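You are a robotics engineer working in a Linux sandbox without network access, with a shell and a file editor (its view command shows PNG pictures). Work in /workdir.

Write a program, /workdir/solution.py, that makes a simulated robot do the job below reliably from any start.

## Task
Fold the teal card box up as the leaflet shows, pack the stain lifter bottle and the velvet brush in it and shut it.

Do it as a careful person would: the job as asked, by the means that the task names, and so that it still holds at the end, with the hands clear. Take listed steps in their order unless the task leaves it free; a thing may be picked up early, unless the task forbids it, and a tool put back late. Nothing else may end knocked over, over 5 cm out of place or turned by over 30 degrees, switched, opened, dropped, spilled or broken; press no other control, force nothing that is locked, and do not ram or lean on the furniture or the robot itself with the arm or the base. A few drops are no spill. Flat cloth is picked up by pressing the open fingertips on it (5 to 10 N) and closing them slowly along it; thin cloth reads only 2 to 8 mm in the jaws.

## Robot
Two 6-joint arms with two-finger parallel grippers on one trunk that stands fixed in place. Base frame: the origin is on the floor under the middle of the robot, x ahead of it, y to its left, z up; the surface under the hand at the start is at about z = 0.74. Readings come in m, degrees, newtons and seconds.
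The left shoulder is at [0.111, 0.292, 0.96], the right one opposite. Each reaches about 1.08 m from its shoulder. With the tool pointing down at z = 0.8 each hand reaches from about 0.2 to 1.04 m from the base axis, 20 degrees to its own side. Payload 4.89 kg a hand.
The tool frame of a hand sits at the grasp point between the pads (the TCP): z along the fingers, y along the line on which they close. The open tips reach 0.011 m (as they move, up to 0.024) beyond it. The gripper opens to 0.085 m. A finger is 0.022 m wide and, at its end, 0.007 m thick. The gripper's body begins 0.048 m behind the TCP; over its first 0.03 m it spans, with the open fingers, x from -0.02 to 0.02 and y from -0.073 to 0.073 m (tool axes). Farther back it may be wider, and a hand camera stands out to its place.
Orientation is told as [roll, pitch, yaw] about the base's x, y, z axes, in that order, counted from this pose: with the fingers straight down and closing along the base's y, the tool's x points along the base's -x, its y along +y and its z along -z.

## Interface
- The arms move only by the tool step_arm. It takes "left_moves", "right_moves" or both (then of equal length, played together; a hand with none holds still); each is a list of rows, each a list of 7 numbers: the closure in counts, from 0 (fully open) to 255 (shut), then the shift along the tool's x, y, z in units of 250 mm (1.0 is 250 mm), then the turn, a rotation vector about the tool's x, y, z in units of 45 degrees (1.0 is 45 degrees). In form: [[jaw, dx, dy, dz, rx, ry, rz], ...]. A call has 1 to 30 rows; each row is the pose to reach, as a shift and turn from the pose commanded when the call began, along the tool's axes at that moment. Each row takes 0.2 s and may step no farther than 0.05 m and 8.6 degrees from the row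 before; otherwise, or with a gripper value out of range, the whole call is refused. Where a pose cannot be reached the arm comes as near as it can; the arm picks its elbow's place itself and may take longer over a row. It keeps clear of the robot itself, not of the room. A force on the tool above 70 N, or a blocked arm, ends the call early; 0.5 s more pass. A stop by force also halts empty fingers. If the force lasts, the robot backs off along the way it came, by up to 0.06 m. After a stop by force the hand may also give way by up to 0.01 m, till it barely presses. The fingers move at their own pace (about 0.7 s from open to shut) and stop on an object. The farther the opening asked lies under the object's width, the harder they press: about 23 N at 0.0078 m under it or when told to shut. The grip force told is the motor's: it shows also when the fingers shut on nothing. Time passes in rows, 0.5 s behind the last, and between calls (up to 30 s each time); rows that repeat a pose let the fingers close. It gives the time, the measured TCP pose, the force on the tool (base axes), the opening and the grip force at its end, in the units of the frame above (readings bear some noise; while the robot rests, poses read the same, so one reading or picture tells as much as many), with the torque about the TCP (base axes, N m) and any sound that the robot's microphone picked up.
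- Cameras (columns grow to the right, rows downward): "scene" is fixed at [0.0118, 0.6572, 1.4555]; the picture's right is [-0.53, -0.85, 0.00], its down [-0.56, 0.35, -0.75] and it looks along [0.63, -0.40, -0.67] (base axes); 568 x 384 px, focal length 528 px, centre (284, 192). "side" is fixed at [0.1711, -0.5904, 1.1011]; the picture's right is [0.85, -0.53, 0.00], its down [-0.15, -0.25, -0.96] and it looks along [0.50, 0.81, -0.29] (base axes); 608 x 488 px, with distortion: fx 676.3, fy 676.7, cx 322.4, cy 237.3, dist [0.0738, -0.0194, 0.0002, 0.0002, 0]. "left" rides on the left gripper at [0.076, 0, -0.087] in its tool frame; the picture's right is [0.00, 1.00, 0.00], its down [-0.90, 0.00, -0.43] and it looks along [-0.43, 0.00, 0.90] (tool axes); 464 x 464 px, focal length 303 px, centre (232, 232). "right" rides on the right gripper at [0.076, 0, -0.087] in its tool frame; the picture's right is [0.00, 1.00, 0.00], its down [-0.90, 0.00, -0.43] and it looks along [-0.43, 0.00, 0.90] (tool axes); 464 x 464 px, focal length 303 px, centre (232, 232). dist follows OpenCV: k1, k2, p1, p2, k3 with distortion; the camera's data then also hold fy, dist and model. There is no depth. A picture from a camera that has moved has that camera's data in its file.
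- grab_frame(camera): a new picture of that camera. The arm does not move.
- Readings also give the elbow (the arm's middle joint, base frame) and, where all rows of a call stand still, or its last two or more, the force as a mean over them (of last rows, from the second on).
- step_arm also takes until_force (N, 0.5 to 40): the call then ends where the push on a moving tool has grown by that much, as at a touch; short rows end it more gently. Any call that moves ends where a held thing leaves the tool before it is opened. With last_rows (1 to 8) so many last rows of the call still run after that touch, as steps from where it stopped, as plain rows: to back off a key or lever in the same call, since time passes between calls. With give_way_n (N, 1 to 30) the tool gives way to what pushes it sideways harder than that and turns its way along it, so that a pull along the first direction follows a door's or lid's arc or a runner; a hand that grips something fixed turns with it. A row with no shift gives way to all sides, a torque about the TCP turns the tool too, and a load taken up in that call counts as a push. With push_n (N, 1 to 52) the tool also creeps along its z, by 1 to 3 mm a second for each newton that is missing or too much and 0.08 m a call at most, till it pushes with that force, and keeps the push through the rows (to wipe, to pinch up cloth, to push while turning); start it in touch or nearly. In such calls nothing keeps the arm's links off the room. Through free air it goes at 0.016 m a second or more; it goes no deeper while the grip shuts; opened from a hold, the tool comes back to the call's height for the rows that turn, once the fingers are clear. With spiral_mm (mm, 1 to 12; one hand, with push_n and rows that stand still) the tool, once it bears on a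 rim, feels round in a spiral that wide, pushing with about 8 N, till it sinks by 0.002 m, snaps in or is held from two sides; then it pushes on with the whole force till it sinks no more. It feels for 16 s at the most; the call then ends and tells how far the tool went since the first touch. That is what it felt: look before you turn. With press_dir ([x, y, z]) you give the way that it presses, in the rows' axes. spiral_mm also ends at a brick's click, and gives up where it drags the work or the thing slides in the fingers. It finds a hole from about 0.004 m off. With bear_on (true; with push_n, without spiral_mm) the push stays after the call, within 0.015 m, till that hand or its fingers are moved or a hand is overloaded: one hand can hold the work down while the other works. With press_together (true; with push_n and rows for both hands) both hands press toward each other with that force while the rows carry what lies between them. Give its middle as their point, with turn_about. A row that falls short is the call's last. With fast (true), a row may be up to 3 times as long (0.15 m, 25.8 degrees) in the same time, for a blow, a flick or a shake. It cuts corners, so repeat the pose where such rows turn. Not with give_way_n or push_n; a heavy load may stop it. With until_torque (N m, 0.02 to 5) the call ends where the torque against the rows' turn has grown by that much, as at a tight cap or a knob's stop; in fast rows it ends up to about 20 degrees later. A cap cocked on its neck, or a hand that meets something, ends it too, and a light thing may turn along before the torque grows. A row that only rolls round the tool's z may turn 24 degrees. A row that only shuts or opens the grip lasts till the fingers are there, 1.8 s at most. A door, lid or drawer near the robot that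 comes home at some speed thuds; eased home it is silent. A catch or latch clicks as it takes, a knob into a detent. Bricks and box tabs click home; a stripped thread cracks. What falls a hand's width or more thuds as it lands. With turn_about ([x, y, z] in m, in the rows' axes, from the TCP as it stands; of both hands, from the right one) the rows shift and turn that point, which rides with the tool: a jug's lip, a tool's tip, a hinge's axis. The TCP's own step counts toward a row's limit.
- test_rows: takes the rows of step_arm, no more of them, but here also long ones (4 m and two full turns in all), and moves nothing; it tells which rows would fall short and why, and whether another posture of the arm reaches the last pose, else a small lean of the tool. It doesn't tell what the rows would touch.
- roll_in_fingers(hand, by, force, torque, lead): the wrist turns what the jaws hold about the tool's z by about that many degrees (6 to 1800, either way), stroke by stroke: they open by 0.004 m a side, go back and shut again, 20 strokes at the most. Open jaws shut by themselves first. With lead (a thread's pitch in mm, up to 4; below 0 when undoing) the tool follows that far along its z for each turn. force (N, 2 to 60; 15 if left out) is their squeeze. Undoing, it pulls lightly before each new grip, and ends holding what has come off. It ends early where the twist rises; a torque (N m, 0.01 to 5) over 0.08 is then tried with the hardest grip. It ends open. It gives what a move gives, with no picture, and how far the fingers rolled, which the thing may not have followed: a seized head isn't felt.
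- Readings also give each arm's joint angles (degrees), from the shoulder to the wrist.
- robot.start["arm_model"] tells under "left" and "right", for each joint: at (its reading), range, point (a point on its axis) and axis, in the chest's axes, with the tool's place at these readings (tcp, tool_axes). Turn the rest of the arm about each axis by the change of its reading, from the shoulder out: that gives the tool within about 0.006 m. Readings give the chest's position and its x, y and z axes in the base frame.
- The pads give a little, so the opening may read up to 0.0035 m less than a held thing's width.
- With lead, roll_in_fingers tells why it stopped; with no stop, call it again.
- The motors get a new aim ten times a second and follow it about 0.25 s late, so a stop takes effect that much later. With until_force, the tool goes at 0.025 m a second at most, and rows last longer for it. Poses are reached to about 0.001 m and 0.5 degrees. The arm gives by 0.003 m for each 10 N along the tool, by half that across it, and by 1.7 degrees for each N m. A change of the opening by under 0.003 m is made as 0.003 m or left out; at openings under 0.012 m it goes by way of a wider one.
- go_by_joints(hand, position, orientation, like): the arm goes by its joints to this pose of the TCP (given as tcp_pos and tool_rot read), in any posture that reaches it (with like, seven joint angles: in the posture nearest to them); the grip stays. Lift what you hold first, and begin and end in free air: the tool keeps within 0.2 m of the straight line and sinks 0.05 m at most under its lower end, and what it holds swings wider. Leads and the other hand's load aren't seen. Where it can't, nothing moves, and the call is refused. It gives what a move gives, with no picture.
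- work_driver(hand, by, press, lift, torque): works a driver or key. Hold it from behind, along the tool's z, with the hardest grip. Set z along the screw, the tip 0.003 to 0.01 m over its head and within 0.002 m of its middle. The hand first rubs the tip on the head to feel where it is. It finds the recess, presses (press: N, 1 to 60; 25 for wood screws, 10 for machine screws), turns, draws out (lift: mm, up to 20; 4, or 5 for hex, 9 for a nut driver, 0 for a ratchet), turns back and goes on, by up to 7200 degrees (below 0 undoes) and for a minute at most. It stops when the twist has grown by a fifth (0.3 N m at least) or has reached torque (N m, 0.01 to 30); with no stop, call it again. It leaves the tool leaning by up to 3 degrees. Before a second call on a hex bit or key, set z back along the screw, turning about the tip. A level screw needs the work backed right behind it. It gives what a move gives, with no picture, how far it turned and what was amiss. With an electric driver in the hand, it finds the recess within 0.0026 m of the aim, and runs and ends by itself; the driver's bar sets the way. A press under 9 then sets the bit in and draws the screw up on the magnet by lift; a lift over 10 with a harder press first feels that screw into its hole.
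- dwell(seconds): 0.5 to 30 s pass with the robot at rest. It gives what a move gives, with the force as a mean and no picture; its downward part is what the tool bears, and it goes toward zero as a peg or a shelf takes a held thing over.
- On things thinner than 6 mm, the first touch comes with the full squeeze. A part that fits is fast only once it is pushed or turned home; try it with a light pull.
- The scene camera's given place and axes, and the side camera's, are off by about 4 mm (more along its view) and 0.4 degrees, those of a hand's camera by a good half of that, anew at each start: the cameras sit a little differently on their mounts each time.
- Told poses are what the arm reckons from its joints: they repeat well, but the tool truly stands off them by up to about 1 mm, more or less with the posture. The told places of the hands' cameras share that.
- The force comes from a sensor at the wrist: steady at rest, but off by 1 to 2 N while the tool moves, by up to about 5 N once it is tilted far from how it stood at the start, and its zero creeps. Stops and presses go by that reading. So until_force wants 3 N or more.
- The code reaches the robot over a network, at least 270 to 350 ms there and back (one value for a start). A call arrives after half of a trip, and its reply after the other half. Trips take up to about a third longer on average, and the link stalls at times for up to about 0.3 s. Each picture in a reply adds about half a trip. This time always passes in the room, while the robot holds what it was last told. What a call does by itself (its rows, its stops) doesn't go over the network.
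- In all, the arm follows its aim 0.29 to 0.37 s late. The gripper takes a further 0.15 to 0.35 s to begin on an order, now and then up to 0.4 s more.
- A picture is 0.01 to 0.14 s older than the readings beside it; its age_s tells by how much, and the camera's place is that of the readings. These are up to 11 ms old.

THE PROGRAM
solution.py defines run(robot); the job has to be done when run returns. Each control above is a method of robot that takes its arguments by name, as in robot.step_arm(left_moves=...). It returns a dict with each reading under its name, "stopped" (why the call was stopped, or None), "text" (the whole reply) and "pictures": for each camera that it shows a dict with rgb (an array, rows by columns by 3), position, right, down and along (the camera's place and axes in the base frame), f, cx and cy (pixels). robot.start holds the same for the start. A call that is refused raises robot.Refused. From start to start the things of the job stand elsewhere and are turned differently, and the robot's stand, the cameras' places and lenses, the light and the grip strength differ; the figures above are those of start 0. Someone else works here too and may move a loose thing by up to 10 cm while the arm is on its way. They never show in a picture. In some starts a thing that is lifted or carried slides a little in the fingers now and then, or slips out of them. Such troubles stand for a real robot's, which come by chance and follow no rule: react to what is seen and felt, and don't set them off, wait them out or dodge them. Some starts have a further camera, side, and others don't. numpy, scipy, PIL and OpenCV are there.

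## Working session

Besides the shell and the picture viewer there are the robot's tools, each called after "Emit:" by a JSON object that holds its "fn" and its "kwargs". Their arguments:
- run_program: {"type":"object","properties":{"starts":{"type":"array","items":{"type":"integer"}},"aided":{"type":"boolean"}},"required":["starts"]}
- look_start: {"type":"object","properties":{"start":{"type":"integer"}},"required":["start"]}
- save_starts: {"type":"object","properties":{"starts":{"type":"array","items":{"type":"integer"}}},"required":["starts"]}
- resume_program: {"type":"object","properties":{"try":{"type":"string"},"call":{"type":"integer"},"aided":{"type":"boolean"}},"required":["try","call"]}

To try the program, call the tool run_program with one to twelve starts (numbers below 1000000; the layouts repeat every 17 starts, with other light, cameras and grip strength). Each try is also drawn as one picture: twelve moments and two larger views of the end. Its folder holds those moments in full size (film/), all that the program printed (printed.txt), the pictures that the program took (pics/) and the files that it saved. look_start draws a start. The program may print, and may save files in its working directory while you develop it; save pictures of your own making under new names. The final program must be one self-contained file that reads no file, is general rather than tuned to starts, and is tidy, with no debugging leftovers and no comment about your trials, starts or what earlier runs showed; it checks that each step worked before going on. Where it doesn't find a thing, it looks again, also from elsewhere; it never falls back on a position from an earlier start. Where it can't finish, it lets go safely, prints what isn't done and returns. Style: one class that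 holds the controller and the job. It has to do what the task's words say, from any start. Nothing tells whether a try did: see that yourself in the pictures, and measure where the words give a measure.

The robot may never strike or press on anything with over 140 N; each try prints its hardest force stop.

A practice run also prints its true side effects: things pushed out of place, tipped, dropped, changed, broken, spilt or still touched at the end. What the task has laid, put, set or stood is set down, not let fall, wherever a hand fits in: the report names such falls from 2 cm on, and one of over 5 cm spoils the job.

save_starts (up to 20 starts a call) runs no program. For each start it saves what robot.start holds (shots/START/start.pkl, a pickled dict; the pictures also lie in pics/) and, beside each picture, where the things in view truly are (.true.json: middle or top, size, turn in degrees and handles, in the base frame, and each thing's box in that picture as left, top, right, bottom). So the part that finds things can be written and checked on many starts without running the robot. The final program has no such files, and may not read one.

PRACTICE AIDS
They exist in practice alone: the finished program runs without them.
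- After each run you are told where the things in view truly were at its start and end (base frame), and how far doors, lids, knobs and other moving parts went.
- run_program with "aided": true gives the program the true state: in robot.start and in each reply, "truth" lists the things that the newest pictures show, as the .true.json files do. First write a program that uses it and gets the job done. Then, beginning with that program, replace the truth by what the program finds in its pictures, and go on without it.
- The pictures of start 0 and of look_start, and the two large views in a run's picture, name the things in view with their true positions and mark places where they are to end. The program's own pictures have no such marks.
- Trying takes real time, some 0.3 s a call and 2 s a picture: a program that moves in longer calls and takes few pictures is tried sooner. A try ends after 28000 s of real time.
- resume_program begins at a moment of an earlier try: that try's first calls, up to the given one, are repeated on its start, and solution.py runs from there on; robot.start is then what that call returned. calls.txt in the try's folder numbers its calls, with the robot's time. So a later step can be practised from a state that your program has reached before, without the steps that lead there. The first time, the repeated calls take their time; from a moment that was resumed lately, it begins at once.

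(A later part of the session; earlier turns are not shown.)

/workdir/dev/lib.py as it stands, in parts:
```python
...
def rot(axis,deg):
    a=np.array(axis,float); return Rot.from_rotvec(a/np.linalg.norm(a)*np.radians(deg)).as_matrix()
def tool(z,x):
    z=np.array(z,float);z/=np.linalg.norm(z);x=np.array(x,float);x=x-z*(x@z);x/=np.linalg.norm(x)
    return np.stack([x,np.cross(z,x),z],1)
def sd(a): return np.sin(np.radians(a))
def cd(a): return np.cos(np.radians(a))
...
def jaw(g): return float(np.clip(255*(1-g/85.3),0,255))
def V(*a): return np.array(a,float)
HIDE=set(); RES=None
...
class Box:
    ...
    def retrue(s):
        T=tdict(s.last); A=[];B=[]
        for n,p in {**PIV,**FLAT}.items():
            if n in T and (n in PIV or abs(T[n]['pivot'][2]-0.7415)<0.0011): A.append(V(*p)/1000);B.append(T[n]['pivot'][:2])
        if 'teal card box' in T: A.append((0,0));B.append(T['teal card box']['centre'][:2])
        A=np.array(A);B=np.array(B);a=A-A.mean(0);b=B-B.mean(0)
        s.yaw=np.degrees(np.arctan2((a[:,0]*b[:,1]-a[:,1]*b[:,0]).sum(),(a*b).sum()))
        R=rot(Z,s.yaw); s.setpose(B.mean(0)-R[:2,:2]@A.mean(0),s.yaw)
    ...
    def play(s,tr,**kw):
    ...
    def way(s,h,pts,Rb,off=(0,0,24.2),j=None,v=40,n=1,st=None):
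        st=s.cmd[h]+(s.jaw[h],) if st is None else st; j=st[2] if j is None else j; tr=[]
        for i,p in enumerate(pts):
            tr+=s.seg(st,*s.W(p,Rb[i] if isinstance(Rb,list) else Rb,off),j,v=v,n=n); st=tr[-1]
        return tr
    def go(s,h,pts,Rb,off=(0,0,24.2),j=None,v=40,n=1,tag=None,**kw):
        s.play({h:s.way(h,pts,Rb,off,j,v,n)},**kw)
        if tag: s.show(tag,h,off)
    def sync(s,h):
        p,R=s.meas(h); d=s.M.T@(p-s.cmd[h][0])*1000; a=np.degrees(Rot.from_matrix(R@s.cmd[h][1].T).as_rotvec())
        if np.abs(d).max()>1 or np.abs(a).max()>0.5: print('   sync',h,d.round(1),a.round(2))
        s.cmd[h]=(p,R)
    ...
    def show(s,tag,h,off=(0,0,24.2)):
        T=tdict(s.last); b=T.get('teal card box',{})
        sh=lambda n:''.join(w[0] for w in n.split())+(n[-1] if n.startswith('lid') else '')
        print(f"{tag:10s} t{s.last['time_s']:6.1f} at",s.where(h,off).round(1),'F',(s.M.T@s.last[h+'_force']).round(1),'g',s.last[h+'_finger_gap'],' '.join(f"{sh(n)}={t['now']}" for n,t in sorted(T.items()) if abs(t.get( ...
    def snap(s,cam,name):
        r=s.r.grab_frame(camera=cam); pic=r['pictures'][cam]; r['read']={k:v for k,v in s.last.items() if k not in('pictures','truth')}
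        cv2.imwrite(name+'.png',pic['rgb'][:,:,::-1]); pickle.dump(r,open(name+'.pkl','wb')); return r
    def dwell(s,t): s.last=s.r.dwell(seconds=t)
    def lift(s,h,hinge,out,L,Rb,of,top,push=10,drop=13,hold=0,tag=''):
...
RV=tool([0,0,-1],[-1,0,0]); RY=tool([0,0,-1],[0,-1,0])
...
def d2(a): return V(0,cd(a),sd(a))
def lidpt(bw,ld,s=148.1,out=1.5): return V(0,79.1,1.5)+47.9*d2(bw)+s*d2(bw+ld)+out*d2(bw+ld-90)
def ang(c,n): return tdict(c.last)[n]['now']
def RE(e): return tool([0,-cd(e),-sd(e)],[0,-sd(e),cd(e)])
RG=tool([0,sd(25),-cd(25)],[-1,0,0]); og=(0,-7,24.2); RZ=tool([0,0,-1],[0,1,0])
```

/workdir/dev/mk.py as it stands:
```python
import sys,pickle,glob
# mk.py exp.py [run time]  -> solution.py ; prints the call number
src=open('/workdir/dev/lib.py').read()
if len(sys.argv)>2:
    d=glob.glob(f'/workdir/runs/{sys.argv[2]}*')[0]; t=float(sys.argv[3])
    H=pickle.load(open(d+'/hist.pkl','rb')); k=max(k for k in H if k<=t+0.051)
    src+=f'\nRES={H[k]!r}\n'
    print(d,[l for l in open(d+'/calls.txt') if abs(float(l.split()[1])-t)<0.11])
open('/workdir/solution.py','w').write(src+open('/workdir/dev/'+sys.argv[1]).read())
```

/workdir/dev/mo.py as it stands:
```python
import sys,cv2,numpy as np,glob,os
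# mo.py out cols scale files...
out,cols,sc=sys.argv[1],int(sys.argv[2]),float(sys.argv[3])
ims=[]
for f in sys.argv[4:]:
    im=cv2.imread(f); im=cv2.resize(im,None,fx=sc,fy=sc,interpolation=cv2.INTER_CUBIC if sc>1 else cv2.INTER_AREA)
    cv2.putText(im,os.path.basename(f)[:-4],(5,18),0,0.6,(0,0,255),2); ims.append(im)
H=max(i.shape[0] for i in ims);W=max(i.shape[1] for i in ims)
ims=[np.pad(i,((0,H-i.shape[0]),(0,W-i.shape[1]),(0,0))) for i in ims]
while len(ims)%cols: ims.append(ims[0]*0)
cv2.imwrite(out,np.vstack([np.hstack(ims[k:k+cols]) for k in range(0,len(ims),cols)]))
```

```bash
cd /workdir; cat $(dev/L)/log.txt | cut -c1-220; d=$(dev/L); python3 dev/mo.py dev/a.png 2 0.9 $d/r0.png $d/r1.png $d/r2.png $d/r3.png
```

```text
box [0.62  0.274 0.74 ] -175.62508813479275
   sync left [ 1.   0.7 -0.4] [ 0.1   0.01 -0.07]
hold       t 324.6 at [  0.1 -77.4  50.6] F [-5.5  1.2 21.4] g 0.0 bw=41.2 llw=93.6 ls=89.2 lfp=87.2 rlw=93.8 rs=89.2 | [0.62, 0.274, 0.742] -176.0 0
l14        t 327.4 at [  0.6  49.4 169.6] F [-1.6  1.5 -0.6] g 0.0 bw=90.5 llw=93.6 ls=89.2 ld=12.7 lfp=87.2 rlw=93.8 rs=89.2 | [0.62, 0.274, 0.743] -176.0 1
l30        t 329.0 at [  0.7  17.5 156.4] F [-1.2  2.   0.2] g 0.0 bw=90.6 llw=93.6 ls=89.2 ld=29.1 lfp=87.2 rlw=93.8 rs=89.2 | [0.62, 0.274, 0.743] -176.0 1
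l45        t 330.5 at [  1.2  -7.8 137.6] F [-1.   1.6 -1.1] g 0.0 bw=90.6 llw=93.6 ls=89.2 ld=46.6 lfp=87.2 rlw=93.8 rs=89.2 | [0.62, 0.274, 0.743] -176.0 1
l55        t 332.0 at [  0.6 -22.  120.8] F [-1.5  1.3 -0.1] g 0.0 bw=90.6 llw=93.6 ls=89.2 ld=59.3 lfp=87.2 rlw=93.8 rs=89.2 | [0.62, 0.274, 0.743] -176.0 1
F off      t 334.4 at [ -0.4 -89.9  72.8] F [-0.5 -0.2 -0.9] g 0.0 bw=90.5 llw=93.6 ls=89.2 ld=58.6 lfp=87.7 rlw=93.8 rs=89.2 | [0.62, 0.277, 0.741] -176.0 0
l68        t 335.7 at [  1.4 -34.7  96.5] F [-2.6  1.1  0.4] g 0.0 bw=90.5 llw=93.6 ls=89.2 ld=73.4 lfp=87.7 rlw=93.8 rs=89.2 | [0.619, 0.281, 0.741] -176.0 0
tuck       t 338.1 at [ -0.1 -66.5  69.3] F [-1.8 -1.9 -1. ] g 0.0 bw=90.1 llw=93.6 ls=89.2 ld=73.9 lfp=116.1 rlw=93.8 rs=89.2 | [0.619, 0.279, 0.741] -176.0 0
in         t 339.6 at [  1.9 -39.1  83.8] F [-4.6  6.3 10.8] g 0.0 bw=90.5 llw=93.6 ls=89.2 ld=80.9 lfp=128.3 rlw=93.8 rs=89.2 | [0.62, 0.28, 0.741] -176.0 0
F off      t 341.7 at [  -0.  -129.8  100.1] F [-0.9 -0.4 -0.9] g 0.0 bw=90.5 llw=93.6 ls=89.2 ld=84.5 lfp=99.3 rlw=93.8 rs=89.2 | [0.62, 0.28, 0.741] -176.0 0
l82        t 343.0 at [  1.2 -42.9  67.9] F [-2.2  1.1  0.2] g 0.0 bw=90.5 llw=93.6 ls=89.2 ld=90.2 lfp=99.2 rlw=93.7 rs=89.2 | [0.62, 0.28, 0.741] -176.0 0
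l87        t 344.3 at [  1.3 -42.8  63.6] F [-4.8  5.  13.2] g 0.0 bw=90.6 llw=93.6 ls=89.5 ld=92.2 lfp=99.3 rlw=93.7 rs=89.6 | [0.62, 0.28, 0.741] -176.0 0
l91        t 345.6 at [  1.3 -42.7  63.4] F [-7.7  5.8 28.6] g 0.0 bw=90.7 llw=93.6 ls=89.5 ld=92.2 lfp=99.7 rlw=93.7 rs=89.6 | [0.62, 0.28, 0.741] -176.0 0
l94        t 346.9 at [  1.2 -42.7  63.7] F [-8.1  5.9 40.1] g 0.0 bw=90.7 llw=93.6 ls=89.5 ld=92.2 lfp=100.2 rlw=93.7 rs=89.6 | [0.62, 0.28, 0.741] -176.0 0
held       t 349.8 at [  1.3 -42.8  63.5] F [-7.5  5.6 39.8] g 0.0 bw=90.7 llw=93.6 ls=89.5 ld=92.3 lfp=101.5 rlw=93.7 rs=89.6 | [0.62, 0.28, 0.741] -176.0 0
l88        t 351.6 at [  1.6 -43.1  63.5] F [-3.1  2.1 15.8] g 0.0 bw=90.6 llw=93.6 ls=89.5 ld=92.4 lfp=102.3 rlw=93.7 rs=89.7 | [0.62, 0.28, 0.741] -176.0 0
l84        t 352.9 at [  1.7 -43.4  63.9] F [-1.3  0.1  1.6] g 0.0 bw=90.5 llw=93.6 ls=89.5 ld=92.5 lfp=102.4 rlw=93.7 rs=89.7 | [0.62, 0.28, 0.741] -176.0 0
l76        t 355.0 at [  0.6 -41.   80.4] F [-1.3  1.  -0.6] g 0.0 bw=87.3 llw=93.6 ls=89.5 ld=86.6 lfp=99.3 rlw=93.7 rs=89.7 | [0.62, 0.28, 0.741] -176.0 0
l60        t 356.3 at [  0.8 -27.9 111.5] F [-1.4  1.  -1.8] g 0.0 bw=84.6 llw=93.6 ls=89.5 ld=71.1 lfp=99.3 rlw=93.7 rs=89.7 | [0.62, 0.28, 0.741] -176.0 0
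rest       t 367.1 at [  0.6 -28.  112.4] F [-1.6  0.9 -1. ] g 0.0 bw=84.4 llw=93.5 ls=89.5 ld=70.6 lfp=99.3 rlw=93.7 rs=89.6 | [0.62, 0.28, 0.741] -176.0 0
```

View /workdir/dev/a.png

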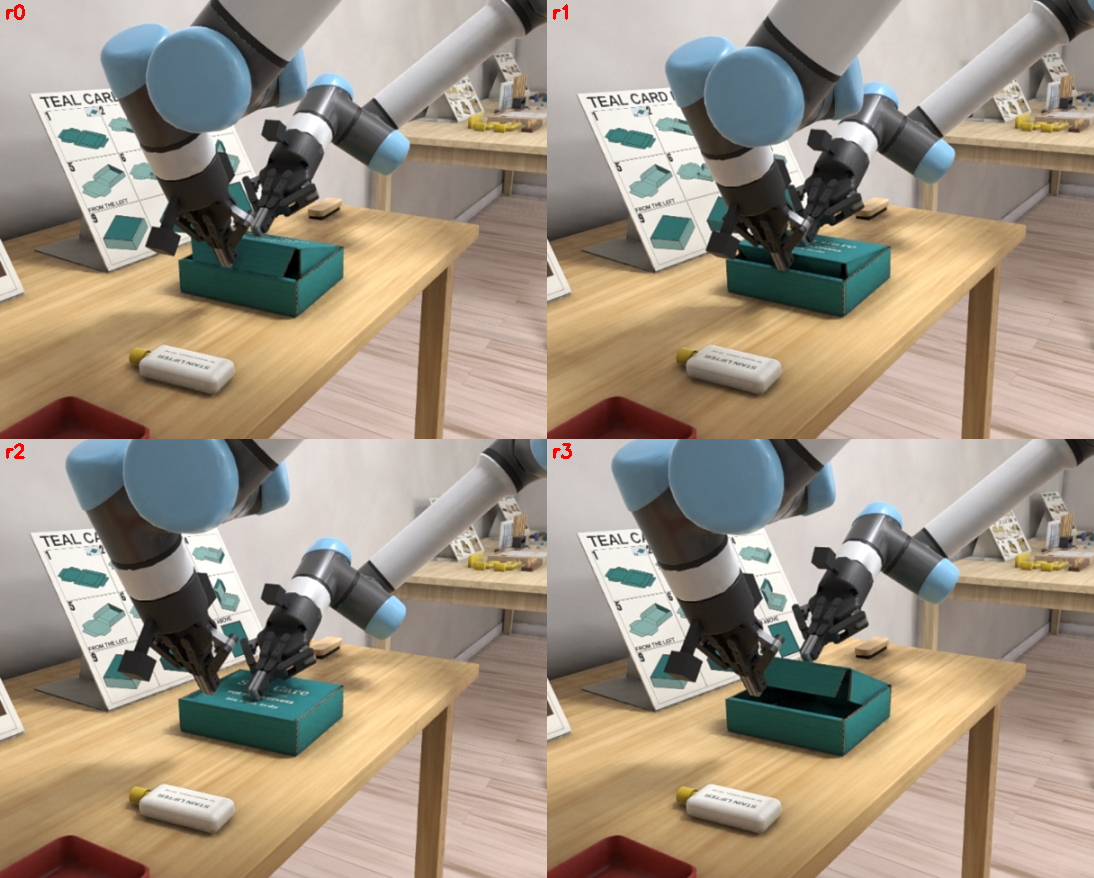

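```bash
cd /workdir; cat >> dev/lib.py <<'E'
def RF(l): return tool([0,sd(l),-cd(l)],[0,-1,0])
def sup(p,n,R): return p+n*(11*abs(R[:,0]@n)+7*abs(R[:,1]@n))
def onlid(bw,ld,R,s=123): return sup(lidpt(bw,ld,s),d2(bw+ld-90),R)
def onflap(ld,f,R,s=28,bw=90.5):
    a=bw+ld+f; return sup(lidpt(bw,ld,148.1,0)+s*d2(a)+1.5*d2(a-90),d2(a-90),R)
def backup(c,fl=55):
    F,B=c.F,c.B; H=V(0,79.1,1.5); R1=rot([1,0,0],fl-90+8)@RV; G=V(0,275.1,1.5)+d2(fl+8)*12
    c.go(B,[G-R1[:,2]*60],R1,j=jaw(30)); c.sync(B)
    c.go(B,[G],R1); c.go(B,[G],R1,j=255,n=5,tag='grasp')
    def st(a): return H+rot([1,0,0],a)@(G+V(0,min(a/5,3),0)-H), rot([1,0,0],a)@R1
    L=[st(a) for a in np.linspace(0,48,13)[1:]]; c.go(B,[l[0] for l in L],[l[1] for l in L],tag='a48')
    L=[st(a) for a in (40,32,24,16)]; c.go(B,[l[0] for l in L],[l[1] for l in L],tag='back')
    p,R=L[-1]
    c.go(B,[p],R,j=jaw(30),n=4); c.go(B,[p-R[:,2]*55],R,tag='free')
    e=35; oc=(11,0,24.2)
    c.go(B,[[0,335,100]],RE(e),oc,j=255); c.go(B,[[0,300,30]],RE(e),oc); c.sync(B); c.go(B,[[0,247,24]],RE(e),oc,tag='under')
    c.go(B,[lidpt(a,0,123) for a in np.linspace(8,91,17)[1:]]+[lidpt(91,l,123) for l in (7,14)],RE(e),oc,tag=f'l14'); c.dwell(3)
    c.go(B,[lidpt(a,0,123) for a in (91,80,70,60,50,40,33)],RE(e),oc,tag=f'rest')
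def shut(c):
    F,B=c.F,c.B; R=RE(35); Q=RF(30); oc=(11,0,24.2)
    c.go(F,[[0,-77,85],[0,-77,58]],Q,oc); c.sync(F); c.go(F,[[0,-77,42]],Q,oc,n=3,tag='hold'); c.retrue()
    c.go(B,[onlid(a,0,R) for a in np.linspace(33,91,9)[1:]]+[onlid(91,l,R) for l in np.linspace(0,52,9)[1:]],R,tag='l52')
    c.go(F,[[0,-77,56],[0,-125,70]],Q,oc,tag='F off'); c.sync(F)
    c.go(B,[onlid(90.5,l,R) for l in (60,68)],R,tag='l68'); c.snap('side','r0'); c.retrue()
    c.go(F,[onflap(68,30,Q)+V(0,-15,0)]+[onflap(68,f,Q) for f in np.linspace(30,102,9)],Q,tag='tuck')
    c.play({B:c.way(B,[onlid(90.5,l,R) for l in (71,74,76,78)],R),F:c.way(F,[onflap(l,103,Q,s) for l,s in ((71,28),(74,25),(76,21),(78,16))],Q)}); c.show('in',B); c.snap('side','r1')
    c.go(F,[[0,-95,70],[0,-130,100]],Q,tag='F off')
    for l in (84,90,94):
        c.go(B,[onlid(90.5,l,R)],R,n=2,tag=f'l{l}')
    c.dwell(2); c.show('held',B); c.snap('side','r2')
    for l in (91,88,84,76,60):
        c.go(B,[onlid(90.5,l,R)],R,n=2,tag=f'l{l}')
    c.dwell(20); c.show('rest',B); c.snap('side','r3')
E
cat > dev/e21.py <<'E'
def run(robot):
    c=Box(robot); F,B=c.F,c.B; HIDE.update('fw iw wt lfe rfe'.split())
    c.go(B,[[-110,280,65]],RV); c.go(B,[[0,320,65]],RZ,(-11,0,24.2))
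    c.lift(B,[0,275.1,0],[0,1,0],38.4,RZ,(-11,0,24.2),95,push=10,drop=11); c.retrue()
    c.go(F,[[0,165,90]],RG,og); c.sync(F); c.go(F,[[0,0,90],[0,0,10]],RG,og); c.sync(F); c.go(F,[[0,0,-10]],RG,og,n=4,tag='hold'); c.retrue()
    backup(c,ang(c,'lid flap'))
    c.go(F,[[0,0,10],[0,-10,90]],RG,og)
    shut(c)
E
python3 dev/mk.py e21.py 027 249.8
```

```text
/workdir/runs/027_start4 ['102 249.8 s step_arm\n']
```

Emit:
{"fn": "resume_program", "kwargs": {"try": "027_start4", "call": 102, "aided": true}}

```text
start 4: the program ran to its end; ended at 363 s after 46 calls; force stops 0; side effects: care box lid is still touched; picture: runs/031_start4/film.png
truly, at the start (base frame, m): teal card box middle [0.632, 0.276, 0.741], turned -175.0 degrees; stain lifter bottle middle [0.557, 0.537, 0.75], turned 8.0 degrees; teal card box inside top [0.632, 0.274, 0.743], turned -175.0 degrees; velvet brush middle [0.729, -0.105, 0.751], turned 94.0 degrees; teal card box right front ear middle [0.507, 0.369, 0.741], turned to -0.0 degrees (shut 90.0, open 0.0); teal card box inner wall middle [0.617, 0.433, 0.741], turned to 0.0 degrees (shut 90.0, open 0.0); teal card box wall top middle [0.62, 0.406, 0.741], turned to -0.0 degrees (shut 90.0, open 0.0); teal card box front wall middle [0.622, 0.379, 0.741], turned to -0.0 degrees (shut 90.0, open 0.0); teal card box lid flap middle [0.66, -0.018, 0.741], turned to 0.0 degrees (shut 90.0, open 0.0); scrap tray middle [0.535, 0.715, 0.755], turned -90.0 degrees; teal card box right lid wing middle [0.546, 0.063, 0.741], turned to 0.0 degrees (shut 90.0, open 0.0); teal card box right side middle [0.517, 0.265, 0.741], turned to 0.0 degrees (shut 90.0, open 0.0); teal card box lid middle [0.651, 0.075,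 0.741], turned to 0.0 degrees (shut 90.0, open 0.0); teal card box right back ear middle [0.527, 0.163, 0.741], turned to 0.0 degrees (shut 90.0, open 0.0); teal card box back wall middle [0.642, 0.173, 0.741], turned to -0.0 degrees (shut 90.0, open 0.0); teal card box left lid wing middle [0.756, 0.082, 0.741], turned to 0.0 degrees (shut 90.0, open 0.0)
truly, at the end (base frame, m): teal card box middle [0.62, 0.276, 0.741], turned -177.0 degrees; stain lifter bottle middle [0.557, 0.537, 0.75], turned 8.0 degrees; teal card box inside top [0.62, 0.274, 0.743], turned -177.0 degrees; velvet brush middle [0.729, -0.105, 0.751], turned 94.0 degrees; teal card box lid flap middle [0.616, 0.342, 0.864], turned to -5.1 degrees (shut 90.0, open 0.0); teal card box lid middle [0.621, 0.259, 0.822], turned to 69.9 degrees (shut 90.0, open 0.0); teal card box wall top middle [0.615, 0.352, 0.79], turned to 90.4 degrees (shut 90.0, open 0.0); teal card box left lid wing middle [0.706, 0.275, 0.806], turned to 93.4 degrees (shut 90.0, open 0.0); teal card box right lid wing middle [0.534, 0.265, 0.806], turned to 93.5 degrees (shut 90.0, open 0.0); teal card box inner wall middle [0.616, 0.348, 0.766], turned to 88.7 degrees (shut 90.0, open 0.0); teal card box front wall middle [0.615, 0.355, 0.766], turned to 89.4 degrees (shut 90.0, open 0.0); teal card box left side middle [0.711, 0.281, 0.766], turned to 89.2 degrees (shut 90.0, open 0.0); teal card box right side middle [0.528, 0.271, 0.766], turned to 89.2 degrees (shut 90.0, open 0.0); teal card box back wall middle [0.625, 0.195, 0.766], turned to 84.3 degrees (shut 90.0, open 0.0); teal card box left back ear middle [0.689, 0.204, 0.766], turned to 89.2 degrees (shut 90.0, open 0.0); teal card box right back ear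 middle [0.559, 0.196, 0.766], turned to 89.2 degrees (shut 90.0, open 0.0)
truly, parts that move: teal card box right front ear turns from 90 (shut) to 0 (open) degrees: -0 at the start, -0 to -0 on the way, -0 at the end; teal card box inner wall turns from 90 (shut) to 0 (open) degrees: 0 at the start, 0 to 88.8 on the way, 88.7 at the end; teal card box wall top turns from 90 (shut) to 0 (open) degrees: -0 at the start, -0 to 90.5 on the way, 90.4 at the end; teal card box front wall turns from 90 (shut) to 0 (open) degrees: -0 at the start, -0 to 89.6 on the way, 89.4 at the end; teal card box lid flap turns from 90 (shut) to 0 (open) degrees: 0 at the start, -35 to 92.4 on the way, -5.1 at the end; teal card box right lid wing turns from 90 (shut) to 0 (open) degrees: 0 at the start, 0 to 163.1 on the way, 93.5 at the end; teal card box right side turns from 90 (shut) to 0 (open) degrees: 0 at the start, 0 to 89.3 on the way, 89.2 at the end; teal card box lid turns from 90 (shut) to 0 (open) degrees: 0 at the start, -0.1 to 92.7 on the way, 69.9 at the end
```

```bash
cd /workdir; cat $(dev/L)/log.txt | cut -c1-220; d=$(dev/L); python3 dev/mo.py dev/a.png 4 0.7 $d/r0.png $d/r1.png $d/r2.png $d/r3.png
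```

```text
box [0.6218 0.2702 0.74  ] -176.6339240279643
lifted     t 259.5 at [  1.1 301.9  26.3] F [-5.9 24.6 15.2] g 0.0 lbe=90.4 llw=93.7 ls=89.2 lfp=41.4 rbe=93.0 rlw=93.8 rs=89.2 | [0.62, 0.274, 0.742] -176.0 0
off        t 261.2 at [  0.2 317.2   2.2] F [-0.6  0.4  0.5] g 0.0 lbe=90.4 llw=93.7 ls=89.2 lfp=16.7 rbe=93.0 rlw=93.8 rs=89.2 | [0.62, 0.274, 0.742] -176.0 0
over       t 264.9 at [ -0.1 275.9  29.7] F [-1.6  4.3 -0.7] g 0.0 lbe=90.4 llw=93.7 ls=89.2 lfp=92.4 rbe=93.0 rlw=93.8 rs=89.2 | [0.62, 0.274, 0.742] -176.0 0
free       t 267.2 at [  0.4 305.1  65.3] F [0.2 0.2 0.3] g 0.0 lbe=90.4 llw=93.7 ls=89.2 lfp=45.8 rbe=93.0 rlw=93.8 rs=89.2 | [0.62, 0.274, 0.742] -176.0 0
   sync left [ 0.2 -1.1 -0.6] [ 0.11 -0.09 -0.12]
hold       t 272.8 at [-0.   0.3  0.8] F [-6.4  5.1 28.5] g 0.0 lbe=90.4 llw=93.7 ls=89.2 lfp=45.8 rbe=93.0 rlw=93.8 rs=89.2 | [0.618, 0.273, 0.741] -176.0 0
grasp      t 279.9 at [ -0.1 281.   11.1] F [-1.  -1.9 -0.9] g 0.0032 lbe=90.3 llw=93.7 ls=89.2 lfp=52.9 rbe=93.0 rlw=93.8 rs=89.2 | [0.619, 0.273, 0.741] -177.0 0
a48        t 283.2 at [ -1.2 208.3 158. ] F [-0.3 -4.7 -5.8] g 0.0032 bw=42.0 lbe=90.3 llw=93.6 ls=89.2 ld=8.2 lfp=50.6 rbe=93.0 rlw=93.8 rs=89.2 | [0.619, 0.273, 0.742] -177.0 0
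back       t 285.7 at [ -0.2 271.5  67.4] F [-0.5 -6.6 -2.5] g 0.0032 bw=15.9 lbe=90.3 llw=93.6 ls=89.2 ld=0.8 lfp=52.2 rbe=93.0 rlw=93.8 rs=89.2 | [0.619, 0.273, 0.741] -177.0 0
free       t 289.9 at [ -0.5 293.1 119.3] F [-0.3  0.3 -0.6] g 0.0301 bw=13.6 lbe=90.3 llw=93.6 ls=89.2 lfp=45.9 rbe=93.0 rlw=93.8 rs=89.2 | [0.619, 0.273, 0.741] -177.0 0
under      t 295.8 at [  0.5 246.7  23.9] F [-2.1  0.8 -1.4] g 0.0 bw=13.6 lbe=90.3 llw=93.6 ls=89.2 lfp=45.9 rbe=93.0 rlw=93.8 rs=89.2 | [0.619, 0.273, 0.741] -177.0 0
l14        t 300.3 at [  0.7  48.1 168.4] F [-2.5  2.1 -1.6] g 0.0 bw=90.6 lbe=90.3 llw=93.6 ls=89.2 ld=14.5 lfp=45.6 rbe=93.0 rlw=93.8 rs=89.2 | [0.619, 0.273, 0.741] -177.0 0
rest       t 306.5 at [  0.2 223.5  92.8] F [-1.7  0.2 -2. ] g 0.0 bw=40.8 lbe=90.3 llw=93.6 ls=89.2 lfp=45.6 rbe=93.0 rlw=93.8 rs=89.2 | [0.62, 0.273, 0.741] -177.0 0
hold       t 313.2 at [ -0.1 -77.3  50.7] F [-5.9  0.9 23. ] g 0.0 bw=40.5 lbe=90.3 llw=93.6 ls=89.2 lfp=45.6 rbe=93.0 rlw=93.8 rs=89.2 | [0.619, 0.274, 0.742] -177.0 0
l52        t 317.4 at [  1.5 -16.6 126.7] F [-1.3  2.2  0.1] g 0.0 bw=90.6 lbe=90.3 llw=93.6 ls=89.2 ld=52.6 lfp=45.6 rbe=93.0 rlw=93.8 rs=89.3 | [0.619, 0.274, 0.743] -177.0 1
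F off      t 318.8 at [  -0.6 -125.6   70.3] F [-0.7  0.2 -0.8] g 0.0 bw=90.5 lbe=90.3 llw=93.6 ls=89.2 ld=51.0 lfp=45.6 rbe=92.9 rlw=93.8 rs=89.2 | [0.619, 0.28, 0.741] -177.0 0
l68        t 321.0 at [  1.2 -33.6 100.9] F [-1.8  1.  -0.5] g 0.0 bw=90.5 lbe=90.3 llw=93.6 ls=89.2 ld=65.9 lfp=45.5 rbe=92.8 rlw=93.8 rs=89.2 | [0.619, 0.286, 0.741] -177.0 0
tuck       t 324.5 at [  0.6 -74.   77.3] F [-0.7 -3.8 -0.5] g 0.0 bw=85.1 lbe=89.2 llw=93.5 ls=89.2 ld=73.8 rbe=89.2 rlw=93.7 rs=89.2 | [0.62, 0.276, 0.741] -177.0 0
in         t 326.2 at [  0.9 -40.6  83.4] F [-2.5  1.1  2.4] g 0.0 bw=88.3 lbe=89.5 llw=93.5 ls=89.2 ld=81.3 lfp=-27.0 rbe=89.5 rlw=93.6 rs=89.2 | [0.62, 0.274, 0.741] -177.0 0
F off      t 328.2 at [   0.6 -129.6   99.6] F [-1.4 -0.4 -1.3] g 0.0 bw=88.6 lbe=89.5 llw=93.5 ls=89.2 ld=81.5 lfp=-5.3 rbe=89.5 rlw=93.6 rs=89.2 | [0.62, 0.274, 0.741] -177.0 0
l84        t 329.5 at [  1.2 -43.   70.4] F [-1.8  0.6 -0.3] g 0.0 bw=90.5 lbe=90.0 llw=93.5 ls=89.2 ld=85.0 lfp=-5.3 rbe=90.0 rlw=93.6 rs=89.2 | [0.62, 0.274, 0.741] -177.0 0
l90        t 330.9 at [  1.3 -44.2  62. ] F [-2.2  3.   5.9] g 0.0 bw=90.5 lbe=90.0 llw=93.5 ls=89.2 ld=88.5 lfp=-6.1 rbe=90.0 rlw=93.6 rs=89.2 | [0.62, 0.274, 0.741] -177.0 0
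l94        t 332.1 at [  1.2 -44.1  60.6] F [-2.4  3.1 18.3] g 0.0 bw=90.3 lbe=90.0 llw=93.5 ls=89.2 ld=89.3 lfp=-26.7 rbe=90.0 rlw=93.6 rs=89.2 | [0.62, 0.274, 0.741] -177.0 0
held       t 334.9 at [  1.2 -43.5  59.8] F [-4.8  5.5 17.1] g 0.0 bw=89.5 lbe=90.0 llw=93.5 ls=89.2 ld=90.5 lfp=-34.4 rbe=90.0 rlw=93.6 rs=89.2 | [0.62, 0.274, 0.741] -177.0 0
l91        t 336.8 at [  1.4 -44.   59.6] F [-1.2  2.4  5.5] g 0.0 bw=87.3 lbe=89.4 llw=93.5 ls=89.3 ld=92.7 lfp=-28.4 rbe=89.4 rlw=93.6 rs=89.2 | [0.62, 0.277, 0.741] -177.0 0
l88        t 338.1 at [  0.4 -44.7  62.2] F [-1.4  0.9 -1. ] g 0.0 bw=87.4 lbe=89.4 llw=93.4 ls=89.3 ld=91.7 lfp=-5.8 rbe=89.4 rlw=93.6 rs=89.2 | [0.62, 0.277, 0.741] -177.0 0
l84        t 339.4 at [  1.2 -43.5  70.1] F [-1.9  0.5 -1.2] g 0.0 bw=87.1 lbe=89.4 llw=93.4 ls=89.3 ld=88.4 lfp=-5.2 rbe=89.4 rlw=93.6 rs=89.2 | [0.62, 0.276, 0.741] -177.0 0
l76        t 340.7 at [  0.6 -39.2  85.6] F [-1.1  0.5 -1. ] g 0.0 bw=86.3 lbe=89.3 llw=93.4 ls=89.3 ld=82.1 lfp=-5.2 rbe=89.3 rlw=93.6 rs=89.2 | [0.62, 0.276, 0.741] -177.0 0
l60        t 342.0 at [  1.3 -25.5 114.6] F [-1.9  0.6 -1.1] g 0.0 bw=84.3 lbe=89.2 llw=93.4 ls=89.3 ld=70.0 lfp=-5.1 rbe=89.2 rlw=93.5 rs=89.2 | [0.62, 0.276, 0.741] -177.0 0
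rest       t 362.8 at [  1.2 -25.5 114.8] F [-2.1  0.6 -1. ] g 0.0 bw=84.3 lbe=89.2 llw=93.4 ls=89.2 ld=69.9 lfp=-5.1 rbe=89.2 rlw=93.5 rs=89.2 | [0.62, 0.276, 0.741] -177.0 0
```

View /workdir/dev/a.png

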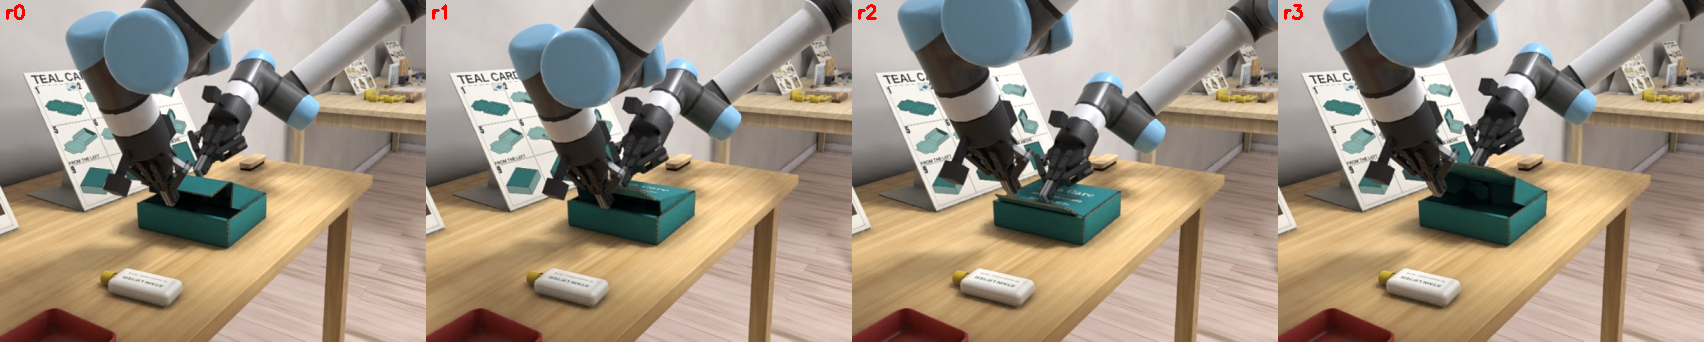

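```bash
cd /workdir; cat > dev/e22.py <<'E'
def fpt(ld,f,s=22,bw=90.5):
    a=bw+ld+f; return lidpt(bw,ld,148.1,0)+s*d2(a)+1.5*d2(a-90)
def shut(c,fl):
    F,B=c.F,c.B; R=RE(35); Q=RF(20); oc=(11,0,24.2); of=(-11,0,24.2)
    c.go(F,[[0,-80,85],[0,-80,58]],Q); c.sync(F); c.go(F,[[0,-80,44]],Q,n=3,tag='hold'); c.retrue()
    c.go(B,[onlid(a,0,R,115) for a in np.linspace(33,91,9)[1:]]+[onlid(91,l,R,115) for l in np.linspace(0,55,9)[1:]],R,tag='l55')
    c.go(F,[[0,-84,56],[0,-112,90],[0,-95,135]],Q,tag='F off'); c.sync(F); c.retrue()
    c.go(F,[fpt(55,fl)+V(0,-7,10),fpt(55,fl),fpt(59,fl+5)],Q,of,tag='take'); c.snap('side','r0')
    c.go(B,[onlid(91,35,R,115),[0,100,110],[0,110,45],[0,100,22]],R,tag='behind'); c.sync(B)
    c.go(B,[[0,80,32]],R,oc,v=8,tag='stop')
    c.go(F,[fpt(l,f) for l,f in ((62,85),(65,95),(68,105),(70,114))],Q,of,tag='tuck')
    c.go(F,[fpt(l,f) for l,f in ((73,114),(76,114),(78,114))],Q,of,tag='in'); c.snap('side','r1')
    c.go(B,[[0,100,32],[0,100,90]],R,oc,tag='B off')
    c.go(B,[onlid(90.5,60,R,100),onlid(90.5,79,R,100)],R,tag='B on')
    c.go(F,[[0,-95,70],[0,-130,100]],Q,tag='F off')
    for l in (84,90,95):
        c.go(B,[onlid(90.5,l,R,100)],R,n=2,tag=f'l{l}')
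    c.dwell(2); c.show('held',B); c.snap('side','r2')
    for l in (88,80,50):
        c.go(B,[onlid(90.5,l,R,100)],R,n=2,tag=f'l{l}')
    for k in range(3): c.dwell(30); c.show('rest',B)
    c.snap('side','r3')
def run(robot):
    c=Box(robot); F,B=c.F,c.B; HIDE.update('fw iw wt lfe rfe'.split())
    c.go(B,[[-110,280,65]],RV); c.go(B,[[0,320,65]],RZ,(-11,0,24.2))
    c.lift(B,[0,275.1,0],[0,1,0],38.4,RZ,(-11,0,24.2),126,push=10,drop=11,hold=1); c.retrue()
    c.go(F,[[0,165,90]],RG,og); c.sync(F); c.go(F,[[0,0,90],[0,0,10]],RG,og); c.sync(F); c.go(F,[[0,0,-10]],RG,og,n=4,tag='hold'); c.retrue()
    fl=ang(c,'lid flap'); backup(c,fl)
    c.go(F,[[0,0,10],[0,-10,90]],RG,og)
    shut(c,fl)
E
python3 dev/mk.py e22.py 027 249.8
```

```text
/workdir/runs/027_start4 ['102 249.8 s step_arm\n']
```

Emit:
{"fn": "resume_program", "kwargs": {"try": "027_start4", "call": 102, "aided": true}}

```text
start 4: the program ran to its end; ended at 441 s after 51 calls; force stops 0; side effects: none; picture: runs/032_start4/film.png
truly, at the start (base frame, m): teal card box middle [0.632, 0.276, 0.741], turned -175.0 degrees; stain lifter bottle middle [0.557, 0.537, 0.75], turned 8.0 degrees; teal card box inside top [0.632, 0.274, 0.743], turned -175.0 degrees; velvet brush middle [0.729, -0.105, 0.751], turned 94.0 degrees; teal card box right front ear middle [0.507, 0.369, 0.741], turned to -0.0 degrees (shut 90.0, open 0.0); teal card box inner wall middle [0.617, 0.433, 0.741], turned to 0.0 degrees (shut 90.0, open 0.0); teal card box wall top middle [0.62, 0.406, 0.741], turned to -0.0 degrees (shut 90.0, open 0.0); teal card box front wall middle [0.622, 0.379, 0.741], turned to -0.0 degrees (shut 90.0, open 0.0); teal card box lid flap middle [0.66, -0.018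, 0.741], turned to 0.0 degrees (shut 90.0, open 0.0); scrap tray middle [0.535, 0.715, 0.755], turned -90.0 degrees; teal card box right lid wing middle [0.546, 0.063, 0.741], turned to 0.0 degrees (shut 90.0, open 0.0); teal card box right side middle [0.517, 0.265, 0.741], turned to 0.0 degrees (shut 90.0, open 0.0); teal card box lid middle [0.651, 0.075, 0.741], turned to 0.0 degrees (shut 90.0, open 0.0); teal card box right back ear middle [0.527, 0.163, 0.741], turned to 0.0 degrees (shut 90.0, open 0.0); teal card box back wall middle [0.642, 0.173, 0.741], turned to -0.0 degrees (shut 90.0, open 0.0); teal card box left lid wing middle [0.756, 0.082, 0.741], turned to 0.0 degrees (shut 90.0, open 0.0)
truly, at the end (base frame, m): teal card box middle [0.61, 0.417, 0.741], turned -176.0 degrees; stain lifter bottle middle [0.557, 0.537, 0.75], turned 8.0 degrees; teal card box inside top [0.61, 0.415, 0.743], turned -176.0 degrees; velvet brush middle [0.729, -0.105, 0.751], turned 94.0 degrees; teal card box lid middle [0.618, 0.296, 0.851], turned to 33.0 degrees (shut 90.0, open 0.0); teal card box lid flap middle [0.617, 0.302, 0.934], turned to 68.1 degrees (shut 90.0, open 0.0); teal card box right lid wing middle [0.531, 0.308, 0.857], turned to 93.7 degrees (shut 90.0, open 0.0); teal card box left lid wing middle [0.702, 0.319, 0.857], turned to 93.6 degrees (shut 90.0, open 0.0); teal card box wall top middle [0.605, 0.493, 0.79], turned to 90.4 degrees (shut 90.0, open 0.0); teal card box front wall middle [0.605, 0.496, 0.766], turned to 89.4 degrees (shut 90.0, open 0.0); teal card box back wall middle [0.616, 0.322, 0.76], turned to 48.8 degrees (shut 90.0, open 0.0); teal card box right side middle [0.518, 0.411, 0.766], turned to 89.2 degrees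 (shut 90.0, open 0.0); teal card box left side middle [0.702, 0.423, 0.766], turned to 89.2 degrees (shut 90.0, open 0.0); teal card box right back ear middle [0.55, 0.339, 0.766], turned to 92.6 degrees (shut 90.0, open 0.0); teal card box left back ear middle [0.679, 0.346, 0.766], turned to 89.9 degrees (shut 90.0, open 0.0); box leaflet middle [0.933, 0.154, 0.873], turned -93.0 degrees
truly, parts that move: teal card box right front ear turns from 90 (shut) to 0 (open) degrees: -0 at the start, -0 to -0 on the way, -0 at the end; teal card box inner wall turns from 90 (shut) to 0 (open) degrees: 0 at the start, 0 to 0 on the way, 0 at the end; teal card box wall top turns from 90 (shut) to 0 (open) degrees: -0 at the start, -0 to 90.4 on the way, 90.4 at the end; teal card box front wall turns from 90 (shut) to 0 (open) degrees: -0 at the start, -0 to 89.6 on the way, 89.4 at the end; teal card box lid flap turns from 90 (shut) to 0 (open) degrees: 0 at the start, 0 to 124.6 on the way, 68.1 at the end; teal card box right lid wing turns from 90 (shut) to 0 (open) degrees: 0 at the start, 0 to 93.8 on the way, 93.7 at the end; teal card box right side turns from 90 (shut) to 0 (open) degrees: 0 at the start, 0 to 89.2 on the way, 89.2 at the end; teal card box lid turns from 90 (shut) to 0 (open) degrees: 0 at the start, -0.2 to 65.4 on the way, 33 at the end
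```

```bash
cd /workdir; cat $(dev/L)/log.txt | cut -c1-220; d=$(dev/L); python3 dev/mo.py dev/a.png 4 0.7 $d/r0.png $d/r1.png $d/r2.png $d/r3.png
```

```text
box [0.6218 0.2702 0.74  ] -176.6339240279643
lifted     t 259.4 at [  1. 302.  26.] F [-4.6 24.2 14.8] g 0.0 lbe=90.4 llw=93.7 ls=89.2 lfp=40.9 rbe=93.0 rlw=93.8 rs=89.2 | [0.619, 0.274, 0.742] -176.0 0
off        t 261.1 at [  0.5 317.5   1.6] F [0.2 0.7 0.4] g 0.0 lbe=90.4 llw=93.7 ls=89.2 lfp=16.4 rbe=93.0 rlw=93.8 rs=89.2 | [0.619, 0.274, 0.742] -176.0 0
over       t 264.8 at [  0.8 260.2  26.3] F [-0.1  3.8  2.1] g 0.0 lbe=90.4 llw=93.7 ls=89.2 lfp=124.0 rbe=93.0 rlw=93.8 rs=89.2 | [0.619, 0.274, 0.742] -176.0 0
held       t 266.6 at [  0.7 260.   26.2] F [-0.2  3.7  1.5] g 0.0 lbe=90.4 llw=93.7 ls=89.2 lfp=124.6 rbe=93.0 rlw=93.8 rs=89.2 | [0.619, 0.274, 0.742] -176.0 0
free       t 268.9 at [  0.4 305.   64.7] F [-0.1 -0.1 -0.2] g 0.0 lbe=90.4 llw=93.7 ls=89.2 lfp=67.7 rbe=93.0 rlw=93.8 rs=89.2 | [0.619, 0.274, 0.742] -176.0 0
hold       t 274.6 at [ 1.2 -0.2  0.6] F [-7.3  2.3 27.1] g 0.0 lbe=90.4 llw=93.7 ls=89.2 lfp=67.6 rbe=93.0 rlw=93.8 rs=89.2 | [0.618, 0.273, 0.741] -176.0 0
grasp      t 281.8 at [ -0.6 278.2  13.1] F [-0.6  0.2 -0.1] g 0.0032 lbe=90.3 llw=93.7 ls=89.2 lfp=75.3 rbe=93.0 rlw=93.8 rs=89.2 | [0.618, 0.273, 0.741] -176.0 0
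a48        t 285.2 at [ -0.7 204.2 157.8] F [-0.5 -4.1 -3.9] g 0.0032 bw=41.9 lbe=90.3 llw=93.6 ls=89.2 ld=8.6 lfp=72.1 rbe=93.0 rlw=93.8 rs=89.2 | [0.618, 0.272, 0.742] -176.0 0
back       t 287.5 at [ -0.1 268.1  69.1] F [ 1.2 -6.4 -1.7] g 0.0032 bw=15.7 lbe=90.3 llw=93.6 ls=89.2 ld=0.9 lfp=74.1 rbe=93.0 rlw=93.8 rs=89.2 | [0.618, 0.272, 0.741] -176.0 0
free       t 291.9 at [  0.1 268.7 123.3] F [0.1 0.4 0. ] g 0.0301 bw=13.1 lbe=90.3 llw=93.6 ls=89.2 lfp=67.8 rbe=93.0 rlw=93.8 rs=89.2 | [0.618, 0.272, 0.741] -176.0 0
under      t 298.3 at [  0.  247.6  23.5] F [-1.7  1.7 -1.7] g 0.0 bw=13.1 lbe=90.3 llw=93.6 ls=89.2 lfp=67.8 rbe=93.0 rlw=93.8 rs=89.2 | [0.618, 0.272, 0.741] -176.0 0
l14        t 302.8 at [ -0.   48.7 169.2] F [-1.1  3.  -1. ] g 0.0 bw=90.6 lbe=90.3 llw=93.6 ls=89.2 ld=14.4 lfp=67.6 rbe=93.0 rlw=93.8 rs=89.2 | [0.619, 0.273, 0.741] -176.0 0
rest       t 308.9 at [  0.5 223.8  93.1] F [-1.8  0.1 -1.2] g 0.0 bw=40.9 lbe=90.3 llw=93.6 ls=89.2 lfp=67.6 rbe=93.0 rlw=93.8 rs=89.2 | [0.619, 0.273, 0.741] -176.0 0
hold       t 315.7 at [  0.3 -80.7  50. ] F [-3.9 -0.2 14.9] g 0.0 bw=40.7 lbe=90.3 llw=93.6 ls=89.2 lfp=67.6 rbe=93.0 rlw=93.8 rs=89.2 | [0.618, 0.273, 0.742] -176.0 0
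l55        t 319.8 at [  0.  -13.6 119.2] F [-0.8  1.7 -0.3] g 0.0 bw=90.6 lbe=90.3 llw=93.6 ls=89.2 ld=55.2 lfp=67.6 rbe=93.0 rlw=93.8 rs=89.2 | [0.618, 0.273, 0.742] -176.0 0
F off      t 321.7 at [  0.2 -95.2 134.6] F [-0.9 -0.4 -1. ] g 0.0 bw=90.5 lbe=90.3 llw=93.6 ls=89.2 ld=54.7 lfp=67.6 rbe=92.9 rlw=93.8 rs=89.2 | [0.618, 0.275, 0.741] -176.0 0
take       t 323.2 at [ -0.1 -65.6 111.6] F [-0.6 -0.7  0.5] g 0.0 bw=90.5 lbe=90.3 llw=93.6 ls=89.2 ld=58.0 lfp=73.9 rbe=92.9 rlw=93.8 rs=89.2 | [0.618, 0.273, 0.741] -176.0 0
behind     t 326.9 at [  0.3 100.1  22.3] F [-1.1  0.4 -1.2] g 0.0 bw=90.0 lbe=90.3 llw=93.6 ls=89.2 ld=56.0 lfp=76.6 rbe=92.9 rlw=93.8 rs=89.2 | [0.619, 0.272, 0.741] -176.0 0
stop       t 328.2 at [ 0.1 79.8 32.2] F [-1.5  1.8 -1.4] g 0.0 bw=90.0 lbe=90.3 llw=93.6 ls=89.2 ld=54.7 lfp=83.5 rbe=92.9 rlw=93.8 rs=89.2 | [0.618, 0.276, 0.742] -176.0 0
tuck       t 329.9 at [  0.2 -60.1  77.3] F [-0.3 -2.5  1. ] g 0.0 bw=90.0 lbe=90.3 llw=93.6 ls=89.2 ld=65.4 lfp=110.3 rbe=92.9 rlw=93.8 rs=89.2 | [0.618, 0.275, 0.741] -176.0 0
in         t 331.4 at [  0.1 -62.5  57.7] F [-0.8 -0.1 -0.2] g 0.0 bw=50.1 lbe=90.2 llw=93.6 ls=89.2 ld=30.0 lfp=68.2 rbe=92.8 rlw=93.7 rs=89.2 | [0.617, 0.302, 0.741] -176.0 0
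B off      t 333.4 at [  0.2 100.1  90.1] F [-1.8  1.1 -1.5] g 0.0 bw=48.2 lbe=90.2 llw=93.6 ls=89.2 ld=30.0 lfp=68.2 rbe=92.8 rlw=93.7 rs=89.2 | [0.617, 0.302, 0.741] -176.0 0
B on       t 335.1 at [ -0.  -18.6  77.1] F [-1.8  1.  -1.3] g 0.0 bw=54.7 lbe=90.0 llw=93.6 ls=89.2 ld=33.5 lfp=68.1 rbe=92.6 rlw=93.7 rs=89.2 | [0.61, 0.409, 0.741] -176.0 0
F off      t 336.6 at [  -0.2 -129.9  100.6] F [-1.1 -0.1 -0.9] g 0.0 bw=53.8 lbe=90.0 llw=93.6 ls=89.2 ld=33.5 lfp=68.1 rbe=92.6 rlw=93.7 rs=89.2 | [0.61, 0.41, 0.741] -176.0 0
l84        t 337.9 at [ -0.2 -20.2  69.2] F [-1.5  0.6 -1.3] g 0.0 bw=53.1 lbe=90.0 llw=93.6 ls=89.2 ld=33.5 lfp=68.1 rbe=92.6 rlw=93.7 rs=89.2 | [0.61, 0.413, 0.741] -176.0 0
l90        t 339.2 at [  0.4 -21.6  60. ] F [-2.1  1.  -0.3] g 0.0 bw=52.4 lbe=89.9 llw=93.6 ls=89.2 ld=33.4 lfp=68.1 rbe=92.6 rlw=93.7 rs=89.2 | [0.61, 0.415, 0.741] -176.0 0
l95        t 340.6 at [ -0.1 -22.3  51.8] F [-2.1  0.6 -0.8] g 0.0 bw=51.6 lbe=89.9 llw=93.6 ls=89.2 ld=33.4 lfp=68.1 rbe=92.6 rlw=93.7 rs=89.2 | [0.61, 0.416, 0.741] -176.0 0
held       t 343.4 at [ -0.1 -22.3  51.8] F [-2.   0.5 -0.8] g 0.0 bw=51.6 lbe=89.9 llw=93.6 ls=89.2 ld=33.4 lfp=68.1 rbe=92.6 rlw=93.7 rs=89.2 | [0.61, 0.416, 0.741] -176.0 0
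l88        t 345.2 at [  0.4 -21.3  62.2] F [-1.7  0.8 -1.3] g 0.0 bw=51.0 lbe=89.9 llw=93.6 ls=89.2 ld=33.2 lfp=68.1 rbe=92.6 rlw=93.7 rs=89.2 | [0.61, 0.417, 0.741] -176.0 0
l80        t 346.5 at [ -0.2 -18.4  75.2] F [-1.4  0.5 -1.5] g 0.0 bw=49.6 lbe=89.9 llw=93.6 ls=89.2 ld=33.1 lfp=68.1 rbe=92.6 rlw=93.7 rs=89.2 | [0.61, 0.417, 0.741] -176.0 0
l50        t 347.8 at [  0.2   4.9 116.5] F [-1.8  0.8 -0.9] g 0.0 bw=48.8 lbe=89.9 llw=93.6 ls=89.2 ld=33.0 lfp=68.1 rbe=92.6 rlw=93.7 rs=89.2 | [0.61, 0.417, 0.741] -176.0 0
rest       t 378.6 at [  0.1   4.8 116.7] F [-1.7  0.7 -0.9] g 0.0 bw=48.8 lbe=89.9 llw=93.6 ls=89.2 ld=33.0 lfp=68.1 rbe=92.6 rlw=93.7 rs=89.2 | [0.61, 0.417, 0.741] -176.0 0
rest       t 409.4 at [  0.1   4.8 116.7] F [-1.7  0.6 -1.4] g 0.0 bw=48.8 lbe=89.9 llw=93.6 ls=89.2 ld=33.0 lfp=68.1 rbe=92.6 rlw=93.7 rs=89.2 | [0.61, 0.417, 0.741] -176.0 0
rest       t 440.2 at [  0.1   4.8 116.7] F [-1.8  0.6 -1.5] g 0.0 bw=48.8 lbe=89.9 llw=93.6 ls=89.2 ld=33.0 lfp=68.1 rbe=92.6 rlw=93.7 rs=89.2 | [0.61, 0.417, 0.741] -176.0 0
```

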